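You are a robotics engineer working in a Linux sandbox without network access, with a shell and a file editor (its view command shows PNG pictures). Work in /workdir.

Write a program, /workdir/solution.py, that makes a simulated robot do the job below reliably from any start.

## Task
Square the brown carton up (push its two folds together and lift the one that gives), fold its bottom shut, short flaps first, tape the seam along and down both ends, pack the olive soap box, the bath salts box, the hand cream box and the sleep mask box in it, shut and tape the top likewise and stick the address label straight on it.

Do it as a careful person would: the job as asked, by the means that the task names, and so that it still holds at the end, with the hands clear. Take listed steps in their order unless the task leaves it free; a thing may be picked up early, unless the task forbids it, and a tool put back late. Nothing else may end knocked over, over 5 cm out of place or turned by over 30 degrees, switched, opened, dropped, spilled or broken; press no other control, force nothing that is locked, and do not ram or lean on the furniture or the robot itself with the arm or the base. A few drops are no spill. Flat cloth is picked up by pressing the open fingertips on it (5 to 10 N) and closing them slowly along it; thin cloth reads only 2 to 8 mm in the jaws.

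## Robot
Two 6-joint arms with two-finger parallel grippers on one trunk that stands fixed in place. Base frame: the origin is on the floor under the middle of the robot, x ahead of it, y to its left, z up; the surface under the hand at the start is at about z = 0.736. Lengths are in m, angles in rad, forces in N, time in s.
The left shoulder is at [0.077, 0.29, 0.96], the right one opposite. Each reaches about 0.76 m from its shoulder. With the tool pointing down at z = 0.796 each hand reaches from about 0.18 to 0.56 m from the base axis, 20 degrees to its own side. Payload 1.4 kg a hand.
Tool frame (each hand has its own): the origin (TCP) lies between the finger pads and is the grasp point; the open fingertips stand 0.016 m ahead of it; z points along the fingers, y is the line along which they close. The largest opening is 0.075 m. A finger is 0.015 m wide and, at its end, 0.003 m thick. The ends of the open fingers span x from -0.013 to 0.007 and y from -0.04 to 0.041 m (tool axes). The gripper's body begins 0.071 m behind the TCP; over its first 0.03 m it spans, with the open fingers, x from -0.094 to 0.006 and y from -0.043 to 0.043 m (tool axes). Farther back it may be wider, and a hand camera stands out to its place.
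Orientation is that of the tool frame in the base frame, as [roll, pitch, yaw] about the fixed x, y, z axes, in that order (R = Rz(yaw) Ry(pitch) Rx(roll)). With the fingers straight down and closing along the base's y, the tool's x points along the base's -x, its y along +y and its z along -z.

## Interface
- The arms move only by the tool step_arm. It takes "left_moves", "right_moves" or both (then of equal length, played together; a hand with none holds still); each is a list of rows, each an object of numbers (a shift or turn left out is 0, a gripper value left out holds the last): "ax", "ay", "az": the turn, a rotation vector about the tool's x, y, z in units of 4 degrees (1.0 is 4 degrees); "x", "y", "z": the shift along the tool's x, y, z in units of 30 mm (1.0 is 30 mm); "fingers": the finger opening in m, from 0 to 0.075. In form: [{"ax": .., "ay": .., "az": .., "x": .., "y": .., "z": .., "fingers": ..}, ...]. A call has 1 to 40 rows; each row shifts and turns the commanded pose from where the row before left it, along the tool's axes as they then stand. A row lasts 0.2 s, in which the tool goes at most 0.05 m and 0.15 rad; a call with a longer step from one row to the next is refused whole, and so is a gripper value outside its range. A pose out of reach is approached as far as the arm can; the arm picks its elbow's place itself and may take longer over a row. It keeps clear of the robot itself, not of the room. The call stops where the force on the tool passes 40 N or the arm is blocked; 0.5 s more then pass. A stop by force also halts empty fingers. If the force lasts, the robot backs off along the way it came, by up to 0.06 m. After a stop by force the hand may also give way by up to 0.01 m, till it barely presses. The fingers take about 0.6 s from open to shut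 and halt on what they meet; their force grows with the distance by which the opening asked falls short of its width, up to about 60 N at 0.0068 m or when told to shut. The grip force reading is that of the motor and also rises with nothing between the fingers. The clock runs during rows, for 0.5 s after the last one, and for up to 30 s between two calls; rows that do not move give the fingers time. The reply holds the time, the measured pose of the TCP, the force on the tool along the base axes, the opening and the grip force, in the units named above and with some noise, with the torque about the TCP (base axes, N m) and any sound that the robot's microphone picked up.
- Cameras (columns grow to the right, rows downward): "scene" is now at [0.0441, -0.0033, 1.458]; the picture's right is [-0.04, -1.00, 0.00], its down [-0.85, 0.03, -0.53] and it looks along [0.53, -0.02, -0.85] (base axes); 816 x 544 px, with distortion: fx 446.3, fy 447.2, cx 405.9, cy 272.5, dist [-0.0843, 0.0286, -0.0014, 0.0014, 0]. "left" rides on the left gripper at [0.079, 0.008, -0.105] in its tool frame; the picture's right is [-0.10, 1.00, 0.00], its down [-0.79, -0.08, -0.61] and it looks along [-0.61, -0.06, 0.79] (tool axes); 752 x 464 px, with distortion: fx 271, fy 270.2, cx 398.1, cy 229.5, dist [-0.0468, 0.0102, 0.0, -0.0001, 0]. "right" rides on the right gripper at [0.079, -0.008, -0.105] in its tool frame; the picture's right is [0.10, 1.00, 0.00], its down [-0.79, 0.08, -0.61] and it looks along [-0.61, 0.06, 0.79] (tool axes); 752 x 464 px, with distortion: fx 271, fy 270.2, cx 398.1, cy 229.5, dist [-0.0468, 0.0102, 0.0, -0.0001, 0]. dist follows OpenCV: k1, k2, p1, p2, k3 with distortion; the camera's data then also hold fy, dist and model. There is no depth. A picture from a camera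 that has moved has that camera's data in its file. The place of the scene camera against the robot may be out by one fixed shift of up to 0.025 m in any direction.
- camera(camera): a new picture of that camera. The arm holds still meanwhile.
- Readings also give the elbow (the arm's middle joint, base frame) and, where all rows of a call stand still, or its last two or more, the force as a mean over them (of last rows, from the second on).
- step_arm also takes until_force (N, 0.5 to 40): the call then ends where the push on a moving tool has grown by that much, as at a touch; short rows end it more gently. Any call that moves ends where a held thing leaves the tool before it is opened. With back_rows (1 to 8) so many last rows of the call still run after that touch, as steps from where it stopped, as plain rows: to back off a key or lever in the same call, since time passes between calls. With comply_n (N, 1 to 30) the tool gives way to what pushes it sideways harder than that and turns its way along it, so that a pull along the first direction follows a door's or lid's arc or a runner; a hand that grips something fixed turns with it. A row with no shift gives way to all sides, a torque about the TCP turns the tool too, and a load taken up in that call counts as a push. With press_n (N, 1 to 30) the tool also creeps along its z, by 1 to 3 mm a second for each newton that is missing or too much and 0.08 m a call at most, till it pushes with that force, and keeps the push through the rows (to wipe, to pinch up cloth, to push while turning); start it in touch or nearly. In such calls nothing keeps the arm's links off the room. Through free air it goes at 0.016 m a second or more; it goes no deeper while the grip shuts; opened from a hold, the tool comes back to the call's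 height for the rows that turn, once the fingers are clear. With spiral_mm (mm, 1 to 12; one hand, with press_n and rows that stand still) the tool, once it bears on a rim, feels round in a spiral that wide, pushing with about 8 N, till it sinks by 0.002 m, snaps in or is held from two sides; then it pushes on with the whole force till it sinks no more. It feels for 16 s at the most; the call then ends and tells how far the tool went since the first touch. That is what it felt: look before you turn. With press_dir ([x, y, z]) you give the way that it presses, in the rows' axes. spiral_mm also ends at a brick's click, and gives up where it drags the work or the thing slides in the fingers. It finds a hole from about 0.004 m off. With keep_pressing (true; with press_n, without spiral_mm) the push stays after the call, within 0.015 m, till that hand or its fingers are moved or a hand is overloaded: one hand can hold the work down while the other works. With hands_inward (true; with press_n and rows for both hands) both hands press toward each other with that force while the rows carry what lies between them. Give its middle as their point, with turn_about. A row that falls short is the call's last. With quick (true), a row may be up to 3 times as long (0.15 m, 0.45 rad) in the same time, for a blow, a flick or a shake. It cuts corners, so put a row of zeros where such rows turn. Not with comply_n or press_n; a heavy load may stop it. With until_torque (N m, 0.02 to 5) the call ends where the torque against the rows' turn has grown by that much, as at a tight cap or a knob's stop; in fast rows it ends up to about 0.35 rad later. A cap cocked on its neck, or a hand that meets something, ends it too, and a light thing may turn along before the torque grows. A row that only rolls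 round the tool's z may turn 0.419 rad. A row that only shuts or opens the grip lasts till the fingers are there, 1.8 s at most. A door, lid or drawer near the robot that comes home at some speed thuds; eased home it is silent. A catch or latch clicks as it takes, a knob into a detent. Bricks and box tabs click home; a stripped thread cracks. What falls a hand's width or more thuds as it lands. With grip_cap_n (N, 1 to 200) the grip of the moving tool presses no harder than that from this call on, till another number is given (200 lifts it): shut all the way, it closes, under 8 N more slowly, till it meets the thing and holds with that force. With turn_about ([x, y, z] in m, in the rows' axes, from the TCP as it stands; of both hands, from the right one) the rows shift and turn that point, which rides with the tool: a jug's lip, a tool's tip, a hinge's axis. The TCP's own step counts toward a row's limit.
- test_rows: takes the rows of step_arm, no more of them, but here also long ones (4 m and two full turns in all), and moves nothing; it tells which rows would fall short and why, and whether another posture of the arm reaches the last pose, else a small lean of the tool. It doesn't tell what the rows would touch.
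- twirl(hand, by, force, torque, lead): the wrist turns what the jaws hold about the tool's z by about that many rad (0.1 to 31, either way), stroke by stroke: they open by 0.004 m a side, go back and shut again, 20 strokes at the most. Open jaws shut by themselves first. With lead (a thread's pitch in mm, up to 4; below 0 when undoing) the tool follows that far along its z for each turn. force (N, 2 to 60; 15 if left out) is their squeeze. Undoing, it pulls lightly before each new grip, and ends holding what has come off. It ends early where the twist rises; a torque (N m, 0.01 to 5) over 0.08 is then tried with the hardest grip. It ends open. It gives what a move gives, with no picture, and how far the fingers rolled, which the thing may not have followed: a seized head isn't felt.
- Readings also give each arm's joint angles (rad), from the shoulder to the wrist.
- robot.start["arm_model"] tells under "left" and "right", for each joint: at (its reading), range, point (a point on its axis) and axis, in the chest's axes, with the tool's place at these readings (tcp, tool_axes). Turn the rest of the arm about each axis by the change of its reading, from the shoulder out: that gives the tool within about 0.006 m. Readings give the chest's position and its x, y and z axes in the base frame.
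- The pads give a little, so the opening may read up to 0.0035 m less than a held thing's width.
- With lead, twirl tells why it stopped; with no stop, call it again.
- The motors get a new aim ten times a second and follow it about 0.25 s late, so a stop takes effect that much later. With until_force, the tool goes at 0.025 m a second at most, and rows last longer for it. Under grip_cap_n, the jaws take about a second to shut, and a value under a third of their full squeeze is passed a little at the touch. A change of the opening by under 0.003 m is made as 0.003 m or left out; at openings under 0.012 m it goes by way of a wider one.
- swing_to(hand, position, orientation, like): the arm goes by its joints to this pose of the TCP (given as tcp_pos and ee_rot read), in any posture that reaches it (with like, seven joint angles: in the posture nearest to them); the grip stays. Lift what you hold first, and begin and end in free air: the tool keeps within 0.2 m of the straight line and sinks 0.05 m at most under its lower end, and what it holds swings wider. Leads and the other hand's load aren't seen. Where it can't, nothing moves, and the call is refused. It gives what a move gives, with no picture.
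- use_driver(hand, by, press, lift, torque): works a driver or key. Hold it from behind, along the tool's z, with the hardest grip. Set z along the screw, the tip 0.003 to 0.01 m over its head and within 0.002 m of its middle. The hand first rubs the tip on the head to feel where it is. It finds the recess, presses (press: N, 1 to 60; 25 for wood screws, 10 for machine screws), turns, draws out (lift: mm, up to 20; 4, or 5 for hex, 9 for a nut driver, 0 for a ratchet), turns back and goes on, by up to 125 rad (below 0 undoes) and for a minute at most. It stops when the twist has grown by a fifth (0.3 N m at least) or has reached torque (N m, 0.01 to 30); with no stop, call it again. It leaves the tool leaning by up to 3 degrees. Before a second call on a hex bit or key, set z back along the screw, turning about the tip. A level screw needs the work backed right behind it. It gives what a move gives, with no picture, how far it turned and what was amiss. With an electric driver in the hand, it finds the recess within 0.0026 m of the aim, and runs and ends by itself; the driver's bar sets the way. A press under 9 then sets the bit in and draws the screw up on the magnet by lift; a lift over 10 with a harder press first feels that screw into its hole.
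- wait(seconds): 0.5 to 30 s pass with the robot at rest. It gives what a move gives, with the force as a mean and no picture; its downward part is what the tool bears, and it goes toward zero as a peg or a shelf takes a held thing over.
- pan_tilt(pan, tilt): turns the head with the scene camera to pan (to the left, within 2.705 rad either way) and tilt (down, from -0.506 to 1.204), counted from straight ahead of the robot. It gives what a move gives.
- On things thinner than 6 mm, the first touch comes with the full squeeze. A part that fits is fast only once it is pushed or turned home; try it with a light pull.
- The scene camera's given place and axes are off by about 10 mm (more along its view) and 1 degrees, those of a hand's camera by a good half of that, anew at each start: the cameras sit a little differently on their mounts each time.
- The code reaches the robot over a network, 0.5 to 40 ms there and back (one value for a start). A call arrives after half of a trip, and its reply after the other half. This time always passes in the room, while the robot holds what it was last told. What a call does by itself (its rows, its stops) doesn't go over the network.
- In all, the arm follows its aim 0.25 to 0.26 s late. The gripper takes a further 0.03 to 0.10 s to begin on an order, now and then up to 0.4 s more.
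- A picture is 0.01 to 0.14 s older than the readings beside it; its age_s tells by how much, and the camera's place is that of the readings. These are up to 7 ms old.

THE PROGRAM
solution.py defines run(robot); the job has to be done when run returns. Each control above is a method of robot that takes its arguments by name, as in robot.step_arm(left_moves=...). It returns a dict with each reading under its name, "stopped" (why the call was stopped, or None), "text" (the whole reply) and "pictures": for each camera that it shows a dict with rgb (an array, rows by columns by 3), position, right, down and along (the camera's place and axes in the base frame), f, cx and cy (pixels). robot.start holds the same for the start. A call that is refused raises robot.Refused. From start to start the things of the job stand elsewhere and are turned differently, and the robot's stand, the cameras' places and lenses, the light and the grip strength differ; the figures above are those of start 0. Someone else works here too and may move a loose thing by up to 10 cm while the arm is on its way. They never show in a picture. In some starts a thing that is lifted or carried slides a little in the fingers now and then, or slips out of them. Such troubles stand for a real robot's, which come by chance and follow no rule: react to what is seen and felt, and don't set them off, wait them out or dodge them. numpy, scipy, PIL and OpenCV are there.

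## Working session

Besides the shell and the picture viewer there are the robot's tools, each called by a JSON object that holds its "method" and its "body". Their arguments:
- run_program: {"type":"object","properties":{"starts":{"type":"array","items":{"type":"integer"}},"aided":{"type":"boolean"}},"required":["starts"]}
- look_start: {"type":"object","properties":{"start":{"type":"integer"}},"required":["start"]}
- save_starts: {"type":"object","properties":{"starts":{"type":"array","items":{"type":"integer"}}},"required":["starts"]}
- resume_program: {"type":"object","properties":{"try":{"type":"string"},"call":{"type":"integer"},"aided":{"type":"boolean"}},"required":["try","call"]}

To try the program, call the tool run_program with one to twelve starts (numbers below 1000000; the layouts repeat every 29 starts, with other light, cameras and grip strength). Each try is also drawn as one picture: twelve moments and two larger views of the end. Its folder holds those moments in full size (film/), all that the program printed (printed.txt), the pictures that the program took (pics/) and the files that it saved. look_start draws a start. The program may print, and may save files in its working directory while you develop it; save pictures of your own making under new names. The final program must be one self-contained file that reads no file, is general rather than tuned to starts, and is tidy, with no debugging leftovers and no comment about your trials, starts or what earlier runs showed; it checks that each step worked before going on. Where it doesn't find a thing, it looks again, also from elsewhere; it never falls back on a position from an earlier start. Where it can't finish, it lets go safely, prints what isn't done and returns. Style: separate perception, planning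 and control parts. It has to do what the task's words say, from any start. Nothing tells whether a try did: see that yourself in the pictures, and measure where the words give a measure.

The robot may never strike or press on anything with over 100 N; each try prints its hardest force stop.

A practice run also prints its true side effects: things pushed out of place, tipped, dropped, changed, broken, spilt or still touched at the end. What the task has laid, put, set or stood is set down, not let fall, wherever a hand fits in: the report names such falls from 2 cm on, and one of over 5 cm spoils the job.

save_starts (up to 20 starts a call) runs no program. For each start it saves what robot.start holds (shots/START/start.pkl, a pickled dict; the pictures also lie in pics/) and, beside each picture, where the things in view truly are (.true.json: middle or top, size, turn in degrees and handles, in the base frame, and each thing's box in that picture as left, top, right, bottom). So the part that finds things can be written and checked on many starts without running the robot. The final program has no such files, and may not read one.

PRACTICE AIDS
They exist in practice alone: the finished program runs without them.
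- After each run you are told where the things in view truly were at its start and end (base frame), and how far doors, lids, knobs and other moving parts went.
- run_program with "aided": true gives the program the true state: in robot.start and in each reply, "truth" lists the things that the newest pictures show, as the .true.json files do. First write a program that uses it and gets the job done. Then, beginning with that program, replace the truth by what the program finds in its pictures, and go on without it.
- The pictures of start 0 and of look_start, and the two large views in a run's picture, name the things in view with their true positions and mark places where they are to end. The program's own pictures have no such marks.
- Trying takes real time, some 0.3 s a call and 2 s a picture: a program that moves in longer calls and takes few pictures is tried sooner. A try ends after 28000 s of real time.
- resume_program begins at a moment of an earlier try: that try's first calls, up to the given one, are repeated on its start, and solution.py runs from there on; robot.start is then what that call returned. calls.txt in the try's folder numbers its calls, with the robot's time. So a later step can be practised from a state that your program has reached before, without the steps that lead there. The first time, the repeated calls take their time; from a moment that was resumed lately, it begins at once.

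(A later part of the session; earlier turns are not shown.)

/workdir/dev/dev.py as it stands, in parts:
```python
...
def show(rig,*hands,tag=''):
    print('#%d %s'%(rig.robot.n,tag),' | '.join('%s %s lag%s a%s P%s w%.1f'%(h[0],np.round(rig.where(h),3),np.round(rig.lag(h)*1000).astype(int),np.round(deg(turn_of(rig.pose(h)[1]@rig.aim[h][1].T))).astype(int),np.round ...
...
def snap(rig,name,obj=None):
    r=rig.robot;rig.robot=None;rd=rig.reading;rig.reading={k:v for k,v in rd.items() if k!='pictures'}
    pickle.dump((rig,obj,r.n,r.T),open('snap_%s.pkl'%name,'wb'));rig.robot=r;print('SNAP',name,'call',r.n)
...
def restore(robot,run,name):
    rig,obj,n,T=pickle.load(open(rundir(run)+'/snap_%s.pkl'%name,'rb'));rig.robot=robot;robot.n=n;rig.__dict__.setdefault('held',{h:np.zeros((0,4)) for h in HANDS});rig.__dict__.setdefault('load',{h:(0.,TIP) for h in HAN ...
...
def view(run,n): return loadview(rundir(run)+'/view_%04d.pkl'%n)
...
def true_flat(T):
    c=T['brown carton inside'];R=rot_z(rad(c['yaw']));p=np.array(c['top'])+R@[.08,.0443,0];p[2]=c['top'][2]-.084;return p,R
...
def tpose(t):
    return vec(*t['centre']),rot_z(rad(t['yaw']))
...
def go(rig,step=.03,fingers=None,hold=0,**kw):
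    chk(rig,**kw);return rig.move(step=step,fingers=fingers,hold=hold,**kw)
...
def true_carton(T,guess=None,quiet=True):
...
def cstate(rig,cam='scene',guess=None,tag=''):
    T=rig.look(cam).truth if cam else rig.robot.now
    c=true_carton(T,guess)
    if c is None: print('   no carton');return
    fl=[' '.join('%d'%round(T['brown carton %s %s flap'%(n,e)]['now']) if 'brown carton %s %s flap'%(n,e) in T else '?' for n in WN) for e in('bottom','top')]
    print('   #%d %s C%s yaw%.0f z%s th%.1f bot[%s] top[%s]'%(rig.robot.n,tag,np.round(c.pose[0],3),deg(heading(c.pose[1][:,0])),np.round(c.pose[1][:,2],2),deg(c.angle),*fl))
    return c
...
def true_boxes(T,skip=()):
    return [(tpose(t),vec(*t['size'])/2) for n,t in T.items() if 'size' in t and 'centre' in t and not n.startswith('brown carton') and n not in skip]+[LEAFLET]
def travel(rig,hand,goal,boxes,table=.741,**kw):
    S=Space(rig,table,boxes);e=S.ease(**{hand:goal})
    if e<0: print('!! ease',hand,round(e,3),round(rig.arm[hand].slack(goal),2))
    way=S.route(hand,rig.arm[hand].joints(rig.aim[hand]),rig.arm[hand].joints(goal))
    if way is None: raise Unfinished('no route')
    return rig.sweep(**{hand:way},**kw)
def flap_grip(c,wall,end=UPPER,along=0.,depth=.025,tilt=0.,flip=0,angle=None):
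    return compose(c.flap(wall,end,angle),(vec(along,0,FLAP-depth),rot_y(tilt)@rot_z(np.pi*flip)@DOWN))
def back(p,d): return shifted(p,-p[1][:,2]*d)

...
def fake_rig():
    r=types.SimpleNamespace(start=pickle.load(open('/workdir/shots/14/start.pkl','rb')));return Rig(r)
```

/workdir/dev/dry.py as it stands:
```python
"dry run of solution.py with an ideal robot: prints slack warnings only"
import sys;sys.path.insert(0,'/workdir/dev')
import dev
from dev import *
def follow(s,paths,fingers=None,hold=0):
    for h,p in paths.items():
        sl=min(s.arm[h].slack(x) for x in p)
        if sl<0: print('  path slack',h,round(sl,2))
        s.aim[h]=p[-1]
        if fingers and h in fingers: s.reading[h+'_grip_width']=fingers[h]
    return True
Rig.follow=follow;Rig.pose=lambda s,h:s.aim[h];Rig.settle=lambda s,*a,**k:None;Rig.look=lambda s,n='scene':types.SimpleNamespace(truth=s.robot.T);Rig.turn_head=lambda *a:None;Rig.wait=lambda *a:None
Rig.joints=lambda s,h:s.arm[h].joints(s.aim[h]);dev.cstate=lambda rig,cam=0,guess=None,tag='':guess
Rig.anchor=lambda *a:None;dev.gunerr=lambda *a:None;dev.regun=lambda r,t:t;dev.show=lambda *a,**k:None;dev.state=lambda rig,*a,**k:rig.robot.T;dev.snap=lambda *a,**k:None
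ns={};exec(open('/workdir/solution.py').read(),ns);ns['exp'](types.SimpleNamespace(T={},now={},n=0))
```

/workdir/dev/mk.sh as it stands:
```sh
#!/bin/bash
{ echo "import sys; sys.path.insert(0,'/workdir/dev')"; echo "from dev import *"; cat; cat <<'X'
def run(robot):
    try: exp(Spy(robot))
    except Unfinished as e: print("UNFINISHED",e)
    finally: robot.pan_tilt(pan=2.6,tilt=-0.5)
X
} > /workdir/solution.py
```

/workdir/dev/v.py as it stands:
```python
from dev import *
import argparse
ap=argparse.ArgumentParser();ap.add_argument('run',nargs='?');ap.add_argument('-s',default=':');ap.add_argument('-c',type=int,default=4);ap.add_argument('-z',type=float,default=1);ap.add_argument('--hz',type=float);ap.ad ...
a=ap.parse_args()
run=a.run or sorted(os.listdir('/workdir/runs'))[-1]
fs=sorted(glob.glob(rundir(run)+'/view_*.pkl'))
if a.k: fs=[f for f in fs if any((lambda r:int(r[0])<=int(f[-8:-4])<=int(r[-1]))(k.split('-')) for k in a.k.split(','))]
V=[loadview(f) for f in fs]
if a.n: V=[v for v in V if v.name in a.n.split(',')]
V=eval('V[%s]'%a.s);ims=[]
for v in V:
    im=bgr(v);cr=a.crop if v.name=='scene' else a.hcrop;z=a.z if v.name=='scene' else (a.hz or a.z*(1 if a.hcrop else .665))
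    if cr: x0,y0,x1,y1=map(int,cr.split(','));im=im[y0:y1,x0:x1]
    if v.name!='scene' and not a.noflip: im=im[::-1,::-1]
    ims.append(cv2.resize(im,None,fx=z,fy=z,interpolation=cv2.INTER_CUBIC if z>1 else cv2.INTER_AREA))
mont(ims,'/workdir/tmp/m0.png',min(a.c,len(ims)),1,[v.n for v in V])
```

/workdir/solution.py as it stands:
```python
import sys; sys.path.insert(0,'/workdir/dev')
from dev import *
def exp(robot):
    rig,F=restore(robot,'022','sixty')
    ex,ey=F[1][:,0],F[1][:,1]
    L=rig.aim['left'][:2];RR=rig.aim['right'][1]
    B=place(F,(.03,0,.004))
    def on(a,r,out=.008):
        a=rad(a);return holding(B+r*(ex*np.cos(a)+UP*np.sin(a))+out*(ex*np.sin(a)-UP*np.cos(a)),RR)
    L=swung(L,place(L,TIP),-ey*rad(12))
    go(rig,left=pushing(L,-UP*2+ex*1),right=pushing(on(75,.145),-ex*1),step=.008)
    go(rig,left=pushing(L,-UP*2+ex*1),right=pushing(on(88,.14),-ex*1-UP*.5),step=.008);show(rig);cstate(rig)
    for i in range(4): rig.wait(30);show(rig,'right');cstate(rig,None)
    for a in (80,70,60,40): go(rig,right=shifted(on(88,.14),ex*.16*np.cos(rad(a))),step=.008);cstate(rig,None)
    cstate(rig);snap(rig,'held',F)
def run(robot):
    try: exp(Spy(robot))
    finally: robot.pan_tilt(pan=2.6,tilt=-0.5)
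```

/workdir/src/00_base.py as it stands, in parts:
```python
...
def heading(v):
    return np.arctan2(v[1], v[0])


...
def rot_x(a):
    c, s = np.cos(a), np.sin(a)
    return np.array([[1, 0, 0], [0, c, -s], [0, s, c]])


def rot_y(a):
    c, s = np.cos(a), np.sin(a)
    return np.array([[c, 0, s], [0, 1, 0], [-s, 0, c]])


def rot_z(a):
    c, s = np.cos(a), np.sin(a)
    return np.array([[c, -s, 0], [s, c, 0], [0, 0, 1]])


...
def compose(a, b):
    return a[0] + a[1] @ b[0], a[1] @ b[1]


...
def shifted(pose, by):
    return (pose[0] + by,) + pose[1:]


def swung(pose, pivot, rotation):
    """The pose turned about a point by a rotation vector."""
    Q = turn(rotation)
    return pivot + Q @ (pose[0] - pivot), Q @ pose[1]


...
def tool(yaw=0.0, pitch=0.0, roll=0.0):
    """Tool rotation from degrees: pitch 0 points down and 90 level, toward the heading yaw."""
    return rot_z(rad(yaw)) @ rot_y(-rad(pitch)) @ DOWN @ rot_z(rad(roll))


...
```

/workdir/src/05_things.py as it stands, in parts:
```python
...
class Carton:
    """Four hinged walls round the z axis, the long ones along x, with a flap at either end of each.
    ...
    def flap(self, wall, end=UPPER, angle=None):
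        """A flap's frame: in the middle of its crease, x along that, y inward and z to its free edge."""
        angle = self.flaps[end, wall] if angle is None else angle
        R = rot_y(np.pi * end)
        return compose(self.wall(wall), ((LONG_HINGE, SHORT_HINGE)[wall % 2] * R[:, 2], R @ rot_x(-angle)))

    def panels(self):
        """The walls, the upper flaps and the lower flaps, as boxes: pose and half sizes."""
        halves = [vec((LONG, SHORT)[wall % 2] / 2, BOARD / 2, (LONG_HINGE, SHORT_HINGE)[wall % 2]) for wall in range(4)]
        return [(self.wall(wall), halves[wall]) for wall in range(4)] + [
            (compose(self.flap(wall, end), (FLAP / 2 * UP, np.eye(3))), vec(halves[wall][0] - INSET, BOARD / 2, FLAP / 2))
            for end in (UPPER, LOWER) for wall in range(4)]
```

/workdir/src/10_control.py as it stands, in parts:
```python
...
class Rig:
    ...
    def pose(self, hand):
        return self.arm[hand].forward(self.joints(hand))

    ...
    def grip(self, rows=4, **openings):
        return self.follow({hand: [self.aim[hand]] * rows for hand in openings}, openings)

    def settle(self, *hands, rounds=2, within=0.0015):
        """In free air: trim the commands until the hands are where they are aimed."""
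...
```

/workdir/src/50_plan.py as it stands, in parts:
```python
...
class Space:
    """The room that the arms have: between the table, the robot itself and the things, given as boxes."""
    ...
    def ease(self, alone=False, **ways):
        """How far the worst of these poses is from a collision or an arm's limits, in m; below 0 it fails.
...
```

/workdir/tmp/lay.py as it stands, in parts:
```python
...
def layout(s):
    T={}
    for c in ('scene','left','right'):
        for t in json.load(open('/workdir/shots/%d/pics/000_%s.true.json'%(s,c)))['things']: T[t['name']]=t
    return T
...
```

```bash
cd /workdir && dev/mk.sh <<'E'
def shape(th): return Carton((vec(.46,0,1.0),rot_y(-rad(55))@rot_z(rad(-90))),rad(th))
G=lambda c,d=0:{h:back(flap_grip(c,END_WALL[h],flip=h=='left'),d) for h in HANDS}
def exp(robot):
    rig,F=restore(robot,'028','held')
    c=true_carton(view('028',117).truth);table=F[0][2];O=true_boxes(robot.T)
    ex,ey=F[1][:,0],F[1][:,1]
    go(rig,left=shifted(rig.aim['left'],UP*.1-ex*.02),right=shifted(rig.aim['right'],UP*.05))
    rig.grip(right=.06,left=.06)
    g=flap_grip(c,FAR,along=-.055,depth=.02);g=swung(g,g[0],-ex*rad(40))
    travel(rig,'left',(vec(.33,.25,1.03),tool(0,30)),O);travel(rig,'right',shifted(g,-ey*.025+UP*.005),O+c.panels())
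    go(rig,right=g,step=.015);rig.settle('right');rig.grip(right=.028)
    go(rig,right=shifted(g,UP*.04+ey*.005),step=.01,fingers={'right':0.0},hold=2)
    go(rig,right=shifted(g,UP*.22),step=.02);cstate(rig,guess=c)
    c=shape(38);B=flap_grip(c,FAR,along=-.055,angle=rad(-3));go(rig,right=B,step=.02);rig.settle('right');c=cstate(rig,guess=c)
    travel(rig,'left',G(c,.055)['left'],O+c.panels());go(rig,left=G(c)['left'],step=.015);rig.settle('left');rig.grip(left=0);show(rig)
    rig.grip(right=.06);go(rig,right=back(B,.055));c=cstate(rig,guess=c)
    travel(rig,'right',G(c,.055)['right'],O+c.panels());go(rig,right=G(c)['right'],step=.015);rig.settle('right');rig.grip(right=0);show(rig)
    def to(*ths):
        go(rig,step=.015,**{h:[G(shape(t))[h] for t in ths] for h in HANDS});show(rig);return cstate(rig,guess=c)
    to(40);snap(rig,'two',F)
    to(70,100,130);to(100,70);rig.grip(right=.075);cstate(rig,guess=c);rig.grip(right=0)
    to(100,130,150);to(120,90);rig.grip(right=.075);cstate(rig,guess=c);rig.grip(right=0)
    snap(rig,'bent',F)
E
python3 dev/dry.py
```

```text
!! ease right -0.016 -0.16
  path slack right -0.16
!! slack right -0.15 [ 0.297 -0.313  0.839] [ 21. -32. 183. -19. 107. -75.]
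  path slack right -0.16
  path slack right -0.15
!! slack right -0.01 [ 0.302 -0.314  0.879] [ 20. -49. 175.   6. 107. -75.]
  path slack right -0.12
```

```bash
cd /workdir && sed -i 's/along=-.055/along=-.04,tilt=-.5/g; s/-ex\*rad(40)/-ex*rad(45)/' solution.py && python3 dev/dry.py
```

```text
!! ease right -0.007 -0.07
  path slack right -0.07
!! slack right -0.05 [ 0.298 -0.298  0.839] [ -17.  -35.  178.    0.   51. -104.]
  path slack right -0.06
  path slack right -0.05
  path slack right -0.03
```

```bash
cd /workdir && cat > tmp/pick.py <<'E'
from lay import *
rig=fake_rig()
def lying(F,th):
    th=rad(th);return Carton(compose(F,(vec(-.08+.08*np.cos(th),0,.004+.08*np.sin(th)),rot_x(np.pi/2))),th)
def obstacles(T,skip=()):
    l=T['address label'];P=tpose(l)
    return true_boxes(T,skip)[:-1]+[(compose(P,(vec(0,.026,-.0375),np.eye(3))),vec(.06,.059,.0375))]
if __name__=='__main__':
  for s in range(29):
    T=layout(s);F=true_flat(T);S=Space(rig,F[0][2],obstacles(T),left=.05,right=.05);o=[]
    for th,h,w,f in ((30,'left',LEFT,1),(45,'left',LEFT,1),(90,'left',LEFT,1),(30,'right',FAR,0)):
        c=lying(F,th);r=None
        for mis in range(0,70,5):
            def g(a,t):
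                P=flap_grip(c,w,along=a,tilt=rad(t),flip=f,depth=.02);P=swung(P,P[0],c.flap(w)[1][:,0]*rad(mis));return [P,shifted(P,c.pose[1][:,2]*.035)]
            K=[(a,t) for a in ((-.05,-.03,0) if h=='left' else (-.04,)) for t in (range(-45,46,15) if th<90 else range(-30,31,15))]
            k=max(K,key=lambda k:min(.01,S.ease(True,**{h:g(*k)}))-abs(k[1])*1e-5)
            if S.ease(True,**{h:g(*k)})>.007: r=(mis,)+k;break
        o.append(r)
    print(s,np.round(F[0][:2],2),round(deg(heading(F[1][:,1]))),*['%-18s'%(x,) for x in o])
E
cd tmp; python3 pick.py
```

```text
0 [ 0.41 -0.25] -14 (25, 0, -45)       (20, -0.03, -30)   (0, -0.05, -15)    (45, -0.04, 45)   
1 [ 0.48 -0.23] 17 (30, -0.05, 0)     (30, -0.05, -15)   (55, -0.05, -15)   (35, -0.04, 45)   
2 [ 0.52 -0.2 ] -7 (0, -0.05, -15)    (0, -0.05, 0)      (0, -0.05, -15)    (10, -0.04, 30)   
3 [ 0.39 -0.36] -8 (55, -0.03, 0)     (45, 0, -30)       (35, -0.05, -15)   (60, -0.04, 45)   
4 [ 0.48 -0.26] 2 (15, 0, -15)       (5, -0.05, -15)    (0, -0.05, -15)    (25, -0.04, 45)   
5 [ 0.51 -0.15] 8 (0, -0.03, -15)    (0, -0.05, -15)    (0, -0.05, -15)    (10, -0.04, 45)   
6 [ 0.47 -0.26] 18 (40, -0.03, 0)     (40, -0.05, 0)     (65, -0.05, -15)   (40, -0.04, 45)   
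7 [ 0.39 -0.22] 3 (60, -0.05, 0)     (45, -0.05, -45)   (65, -0.05, -15)   (45, -0.04, 45)   
8 [ 0.45 -0.28] 17 (55, -0.03, 0)     (55, -0.05, 0)     None               (50, -0.04, 45)   
9 [ 0.46 -0.27] 90 None               None               None               (5, -0.04, 45)    
10 [ 0.51 -0.33] -25 (0, -0.05, -15)    (0, -0.05, 0)      (0, -0.05, 0)      (10, -0.04, 30)   
11 [ 0.52 -0.27] -6 (0, -0.05, -15)    (0, -0.05, 0)      (0, -0.05, 0)      (15, -0.04, 45)   
12 [ 0.53 -0.28] 10 (15, 0, 0)         (5, -0.05, 0)      (0, -0.05, -15)    (15, -0.04, -15)  
13 [ 0.37 -0.14] 20 None               None               None               (60, -0.04, -15)  
14 [ 0.41 -0.21] -2 (45, -0.05, -15)   (40, -0.05, 0)     (40, -0.05, -15)   (45, -0.04, 45)   
15 [ 0.5 -0.3] -8 (0, -0.03, -15)    (0, -0.05, -15)    (0, -0.05, 0)      (15, -0.04, 45)   
16 [ 0.51 -0.23] 8 (15, 0, -15)       (5, -0.03, -15)    (0, -0.05, -15)    (25, -0.04, 45)   
17 [ 0.48 -0.34] 17 (50, -0.03, 15)    (50, -0.03, 0)     (55, -0.05, -15)   (45, -0.04, 45)   
18 [ 0.52 -0.24] -3 (0, -0.05, -15)    (0, -0.05, -15)    (0, -0.05, 0)      (10, -0.04, 45)   
19 [ 0.51 -0.23] 8 (15, 0, -15)       (5, 0, -15)        (0, -0.05, -15)    (25, -0.04, 45)   
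20 [ 0.46 -0.22] -2 (10, 0, -30)       (0, -0.03, -30)    (0, -0.05, -15)    (20, -0.04, 45)   
21 [ 0.51 -0.12] -20 (0, -0.05, -15)    (0, -0.05, -15)    (0, -0.05, -15)    (10, -0.04, 15)   
22 [ 0.47 -0.17] 15 (30, -0.05, -15)   (35, -0.05, 0)     (55, -0.05, -15)   (25, -0.04, 45)   
23 [ 0.41 -0.24] -6 (40, 0, -30)       (35, -0.03, -15)   (30, -0.05, -15)   (40, -0.04, 45)   
24 [ 0.48 -0.13] 0 (0, -0.03, -30)    (0, -0.05, -30)    (0, -0.05, -15)    (10, -0.04, 45)   
25 [ 0.48 -0.3 ] -4 (10, 0, -15)       (0, -0.05, -15)    (0, -0.05, -15)    (20, -0.04, 45)   
26 [ 0.46 -0.19] 0 (5, 0, -30)        (5, 0, -45)        (0, -0.05, -15)    (15, -0.04, 45)   
27 [ 0.46 -0.29] -24 (0, -0.05, -30)    (0, -0.05, -30)    (0, -0.05, -15)    (30, -0.04, 45)   
28 [ 0.48 -0.29] 10 (30, -0.03, 0)     (25, 0, -15)       (0, -0.05, -15)    (35, -0.04, 45)   
```

```bash
cd /workdir && dev/mk.sh <<'E'
def shape(th): return Carton((vec(.46,0,1.0),rot_y(-rad(55))@rot_z(rad(-90))),rad(th))
G=lambda c,d=0:{h:back(flap_grip(c,END_WALL[h],flip=h=='left',along=-.03*(h=='left')),d) for h in HANDS}
def exp(robot):
    rig,F=restore(robot,'028','held')
    c=true_carton(view('028',117).truth);table=F[0][2];O=true_boxes(robot.T)
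    ex,ey=F[1][:,0],F[1][:,1]
    go(rig,left=shifted(rig.aim['left'],UP*.1-ex*.02),right=shifted(rig.aim['right'],UP*.05))
    rig.grip(right=.06,left=.05)
    g=flap_grip(c,LEFT,along=-.03,depth=.02,flip=1);g=swung(g,g[0],c.flap(LEFT)[1][:,0]*rad(47));n=-c.flap(LEFT)[1][:,1]
    travel(rig,'right',(vec(.33,-.35,1.03),tool(0,30)),O+c.panels());travel(rig,'left',shifted(g,-ey*.025+UP*.005),O+c.panels())
    go(rig,left=g,step=.015);rig.settle('left');rig.grip(left=.028);cstate(rig,guess=c)
    go(rig,left=shifted(g,UP*.04+ey*.005),step=.01,fingers={'left':0.0},hold=2);show(rig,'left');cstate(rig,guess=c)
    go(rig,left=shifted(g,UP*.22),step=.02);cstate(rig,guess=c)
    c=shape(38);go(rig,left=G(c)['left'],step=.02);rig.settle('left');c=cstate(rig,guess=c)
    travel(rig,'right',G(c,.055)['right'],O+c.panels());go(rig,right=G(c)['right'],step=.015);rig.settle('right');rig.grip(right=0);show(rig)
    def to(*ths):
        go(rig,step=.015,**{h:[G(shape(t))[h] for t in ths] for h in HANDS});show(rig);return cstate(rig,guess=c)
    to(40);snap(rig,'two',F)
    to(70,100,130);to(100,70);rig.grip(right=.075);cstate(rig,guess=c);rig.grip(right=0)
    to(100,130,150);to(120,90);rig.grip(right=.075);cstate(rig,guess=c);rig.grip(right=0)
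    snap(rig,'bent',F)
E
python3 dev/dry.py
```

```text
(no output)
```

{"method": "resume_program", "body": {"try": "028_start14", "call": 117, "aided": true}}

```text
start 14: the program ran to its end; ended at 323 s after 39 calls; force stops 0; side effects: supply carton left bottom is still touched; picture: runs/029_start14/film.png
truly, at the start (base frame, m): brown carton middle [0.415, -0.135, 0.743], turned -92.0 degrees; olive soap box middle [0.365, 0.076, 0.757], turned 79.0 degrees; brown carton inside top [0.371, -0.133, 0.824], turned -92.0 degrees; bath salts box middle [0.437, 0.221, 0.763], turned 77.0 degrees; hand cream box middle [0.474, 0.082, 0.757], turned 60.0 degrees; sleep mask box middle [0.337, 0.208, 0.755], turned 159.0 degrees; address label middle [0.608, 0.067, 0.816], turned -90.0 degrees; brown carton left bottom flap middle [0.329, -0.101, 0.749], turned to 0.0 degrees (shut 90.0, open 0.0); brown carton front bottom flap middle [0.324, -0.131, 0.743], turned to 0.0 degrees (shut 90.0, open 0.0); brown carton left wall middle [0.416, -0.104, 0.749], turned to 2.0 degrees (shut 90.0, open 0.0); brown carton back bottom flap middle [0.318, -0.291, 0.752], turned to 0.0 degrees (shut 90.0, open 0.0); brown carton back wall middle [0.409, -0.294, 0.752], turned to 178.0 degrees (shut 90.0, open 0.0); brown carton left top flap middle [0.504, -0.108, 0.749], turned to 0.0 degrees (shut 90.0, open 0.0); twine spool middle [0.407, 0.32, 0.786], turned -87.0 degrees; brown carton front top flap middle [0.507, -0.138, 0.743], turned to 0.0 degrees (shut 90.0, open 0.0); brown carton back top flap middle [0.5, -0.298, 0.752], turned to 0.0 degrees (shut 90.0, open 0.0)
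truly, at the end (base frame, m): brown carton middle [0.444, 0.015, 0.91], turned -78.0 degrees; olive soap box middle [0.365, 0.076, 0.757], turned 79.0 degrees; brown carton inside top [0.46, -0.004, 0.999], turned -78.0 degrees; hand cream box middle [0.474, 0.082, 0.757], turned 60.0 degrees; address label middle [0.608, 0.067, 0.817], turned -90.0 degrees; brown carton left bottom flap middle [0.402, 0.108, 1.053], turned to -17.7 degrees (shut 90.0, open 0.0); brown carton right bottom flap middle [0.447, -0.117, 0.998], turned to 0.4 degrees (shut 90.0, open 0.0); brown carton left wall middle [0.471, 0.122, 1.003], turned to 95.0 degrees (shut 90.0, open 0.0); brown carton front bottom flap middle [0.374, -0.012, 0.962], turned to 0.1 degrees (shut 90.0, open 0.0); brown carton back bottom flap middle [0.471, -0.011, 1.093], turned to -0.0 degrees (shut 90.0, open 0.0); brown carton back wall middle [0.541, 0.016, 1.041], turned to 85.0 degrees (shut 90.0, open 0.0); brown carton right wall middle [0.514, -0.09, 0.948], turned to 95.0 degrees (shut 90.0, open 0.0); brown carton left top flap middle [0.538, 0.149, 0.953], turned to -0.1 degrees (shut 90.0, open 0.0); brown carton back top flap middle [0.611, 0.044, 0.989], turned to 0.0 degrees (shut 90.0, open 0.0); brown carton right top flap middle [0.581, -0.064, 0.898], turned to 0.2 degrees (shut 90.0, open 0.0); brown carton front top flap middle [0.514, 0.043, 0.858], turned to 1.2 degrees (shut 90.0, open 0.0)
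truly, parts that move: brown carton left bottom flap turns from 90 (shut) to 0 (open) degrees: 0 at the start, -37.5 to 1.7 on the way, -17.7 at the end; brown carton front bottom flap turns from 90 (shut) to 0 (open) degrees: 0 at the start, 0 to 0.1 on the way, 0.1 at the end; brown carton left wall turns from 90 (shut) to 0 (open) degrees: 2 at the start, 2 to 131.3 on the way, 95 at the end; brown carton back bottom flap turns from 90 (shut) to 0 (open) degrees: 0 at the start, 0 to 0 on the way, -0 at the end; brown carton back wall turns from 90 (shut) to 0 (open) degrees: 178 at the start, 48.7 to 178 on the way, 85 at the end; brown carton left top flap turns from 90 (shut) to 0 (open) degrees: 0 at the start, -0.1 to 0 on the way, -0.1 at the end; brown carton front top flap turns from 90 (shut) to 0 (open) degrees: 0 at the start, 0 to 1.4 on the way, 1.2 at the end; brown carton back top flap turns from 90 (shut) to 0 (open) degrees: 0 at the start, 0 to 0 on the way, 0 at the end
   #126  C[ 0.416 -0.201  0.787] yaw-92 z[-1.    0.04  0.  ] th32.0 bot[0 0 0 -7] top[? ? 0 0]
#127  l [ 0.329 -0.106  0.842] lag[4 8 2] a[ 1 -2  0] P[-1  0  0] w4.1
   #128  C[ 0.409 -0.208  0.794] yaw-91 z[-1.    0.02  0.09] th30.0 bot[0 0 0 -38] top[? ? 0 0]
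   #130  C[ 0.342 -0.194  0.887] yaw-118 z[-0.86  0.2   0.47] th61.1 bot[0 0 0 -18] top[1 ? 0 0]
   #134  C[0.468 0.028 0.949] yaw-89 z[-0.88 -0.25  0.42] th62.0 bot[0 0 0 -17] top[1 ? 0 0]
#139  l [0.4   0.091 1.068] lag[0 4 2] a[1 0 0] P[ 0 -1  2] w3.3 | r [ 0.394 -0.091  0.929] lag[ 1 -1  0] a[0 0 0] P[-3 -2  2] w2.6
#140  l [0.405 0.087 1.076] lag[ 4 -1 10] a[-2 -2  1] P[ 0 -1  1] w3.3 | r [ 0.385 -0.119  1.037] lag[ -3  -8 -11] a[-2  2  0] P[0 1 2] w2.6
   #141  C[ 0.464 -0.008  0.997] yaw-95 z[-0.81  0.02  0.59] th47.9 bot[0 1 0 1] top[? 0 0 0]
SNAP two call 141
#142  l [0.403 0.128 1.075] lag[ 2 -2  7] a[ 0 -1  0] P[ 1 -1  1] w3.3 | r [ 0.392 -0.118  1.052] lag[ 2 -7  2] a[ 0  0 -2] P[0 1 0] w2.6
   #143  C[ 0.468 -0.004  1.005] yaw-93 z[-0.83  0.04  0.56] th131.3 bot[0 0 0 1] top[1 ? 0 0]
#144  l [0.41  0.099 1.083] lag[ 5 -3 10] a[-1 -1  1] P[ 1 -1  1] w3.3 | r [ 0.387 -0.12   1.043] lag[-2 -8 -6] a[-2  1 -1] P[0 1 1] w2.6
   #145  C[ 0.466 -0.006  1.001] yaw-95 z[-0.81  0.03  0.58] th77.1 bot[0 0 0 2] top[? 0 ? 0]
   #147  C[0.477 0.02  0.961] yaw-90 z[-0.84 -0.25  0.49] th94.3 bot[0 0 0 -15] top[? ? 0 0]
#149  l [0.399 0.136 1.067] lag[ 2 -1  6] a[0 0 0] P[1 0 1] w3.7 | r [ 0.39  -0.112  1.05 ] lag[ 0 -1 -1] a[0 0 0] P[0 0 0] w0.0
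   #150  C[0.539 0.057 1.036] yaw-37 z[-0.57 -0.16  0.8 ] th95.0 bot[0 0 0 -20] top[1 ? 0 0]
#151  l [0.409 0.109 1.079] lag[ 3 -3  5] a[-1  0  0] P[0 0 2] w3.3 | r [ 0.389 -0.114  1.049] lag[ 0 -2  0] a[-1  0  0] P[0 0 0] w0.0
   #152  C[0.493 0.016 0.975] yaw-78 z[-0.77 -0.3   0.57] th95.0 bot[0 0 0 -18] top[? ? 0 0]
   #154  C[0.492 0.016 0.975] yaw-79 z[-0.77 -0.3   0.57] th95.0 bot[0 0 0 -18] top[? ? 0 0]
SNAP bent call 155
```

```bash
cd /workdir && python3 dev/v.py -c 4 -z .65 --crop 100,20,650,420
```

```text
(no output)
```

View /workdir/tmp/m0.png

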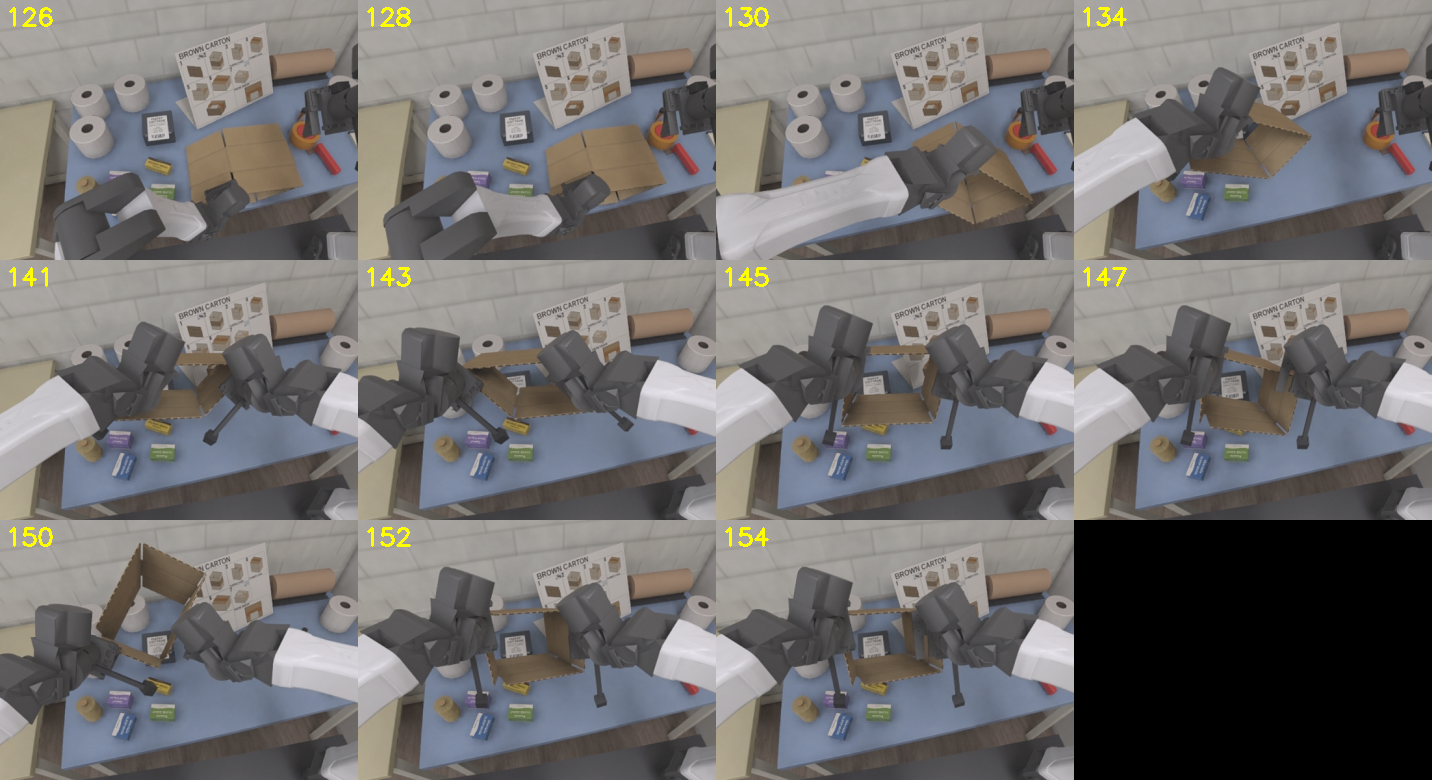

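```bash
cd /workdir
dev/mk.sh <<'E'
def shape(th): return Carton((vec(.46,0,1.0),rot_y(-rad(55))@rot_z(rad(-90))),rad(th))
G=lambda c,d=0:{h:back(flap_grip(c,END_WALL[h],flip=h=='left',along=-.03*(h=='left')),d) for h in HANDS}
def exp(robot):
    rig,F=restore(robot,'029','two');table=F[0][2];O=true_boxes(robot.T);c=shape(90)
    def to(*ths):
        go(rig,step=.015,**{h:[G(shape(t))[h] for t in ths] for h in HANDS});return cstate(rig,None,guess=c)
    to(70,100,128);to(88)
    c=Carton((vec(.38,-.14,table+.1315),rot_z(rad(-90))));c.flaps[0,[1,3]]=rad([-15,-35])
    print(Space(rig,table,O).ease(**G(c)))
    up=lambda P,d:{h:shifted(p,UP*d) for h,p in P.items()}
    go(rig,step=.02,**up(G(c),.04));rig.settle(*HANDS);cstate(rig,guess=c)
    go(rig,step=.008,**up(G(c),.0));show(rig);rig.grip(left=.04,right=.04);go(rig,**G(c,.05));c=cstate(rig,guess=c)
    rig.grip(left=0,right=0);snap(rig,'standing',(F,c))
E
python3 dev/dry.py
```

```text
0.027547340447092495
```

```bash
cd /workdir && ls && wc -l src/*.py dev/*.py && cat solution.py
```

```text
dev
pics
runs
shots
solution.py
src
start0
tmp
  264 src/00_base.py
   44 src/05_things.py
  225 src/10_control.py
  176 src/20_calib.py
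  126 src/50_plan.py
    3 dev/build.py
  177 dev/dev.py
   15 dev/dry.py
   82 dev/flatfit.py
   34 dev/ident.py
  149 dev/lib.py
   16 dev/v.py
   22 dev/view.py
   11 dev/vis.py
 1344 total
import sys; sys.path.insert(0,'/workdir/dev')
from dev import *
def shape(th): return Carton((vec(.46,0,1.0),rot_y(-rad(55))@rot_z(rad(-90))),rad(th))
G=lambda c,d=0:{h:back(flap_grip(c,END_WALL[h],flip=h=='left',along=-.03*(h=='left')),d) for h in HANDS}
def exp(robot):
    rig,F=restore(robot,'029','two');table=F[0][2];O=true_boxes(robot.T);c=shape(90)
    def to(*ths):
        go(rig,step=.015,**{h:[G(shape(t))[h] for t in ths] for h in HANDS});return cstate(rig,None,guess=c)
    to(70,100,128);to(88)
    c=Carton((vec(.38,-.14,table+.1315),rot_z(rad(-90))));c.flaps[0,[1,3]]=rad([-15,-35])
    print(Space(rig,table,O).ease(**G(c)))
    up=lambda P,d:{h:shifted(p,UP*d) for h,p in P.items()}
    go(rig,step=.02,**up(G(c),.04));rig.settle(*HANDS);cstate(rig,guess=c)
    go(rig,step=.008,**up(G(c),.0));show(rig);rig.grip(left=.04,right=.04);go(rig,**G(c,.05));c=cstate(rig,guess=c)
    rig.grip(left=0,right=0);snap(rig,'standing',(F,c))
def run(robot):
    try: exp(Spy(robot))
    except Unfinished as e: print("UNFINISHED",e)
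    finally: robot.pan_tilt(pan=2.6,tilt=-0.5)
```

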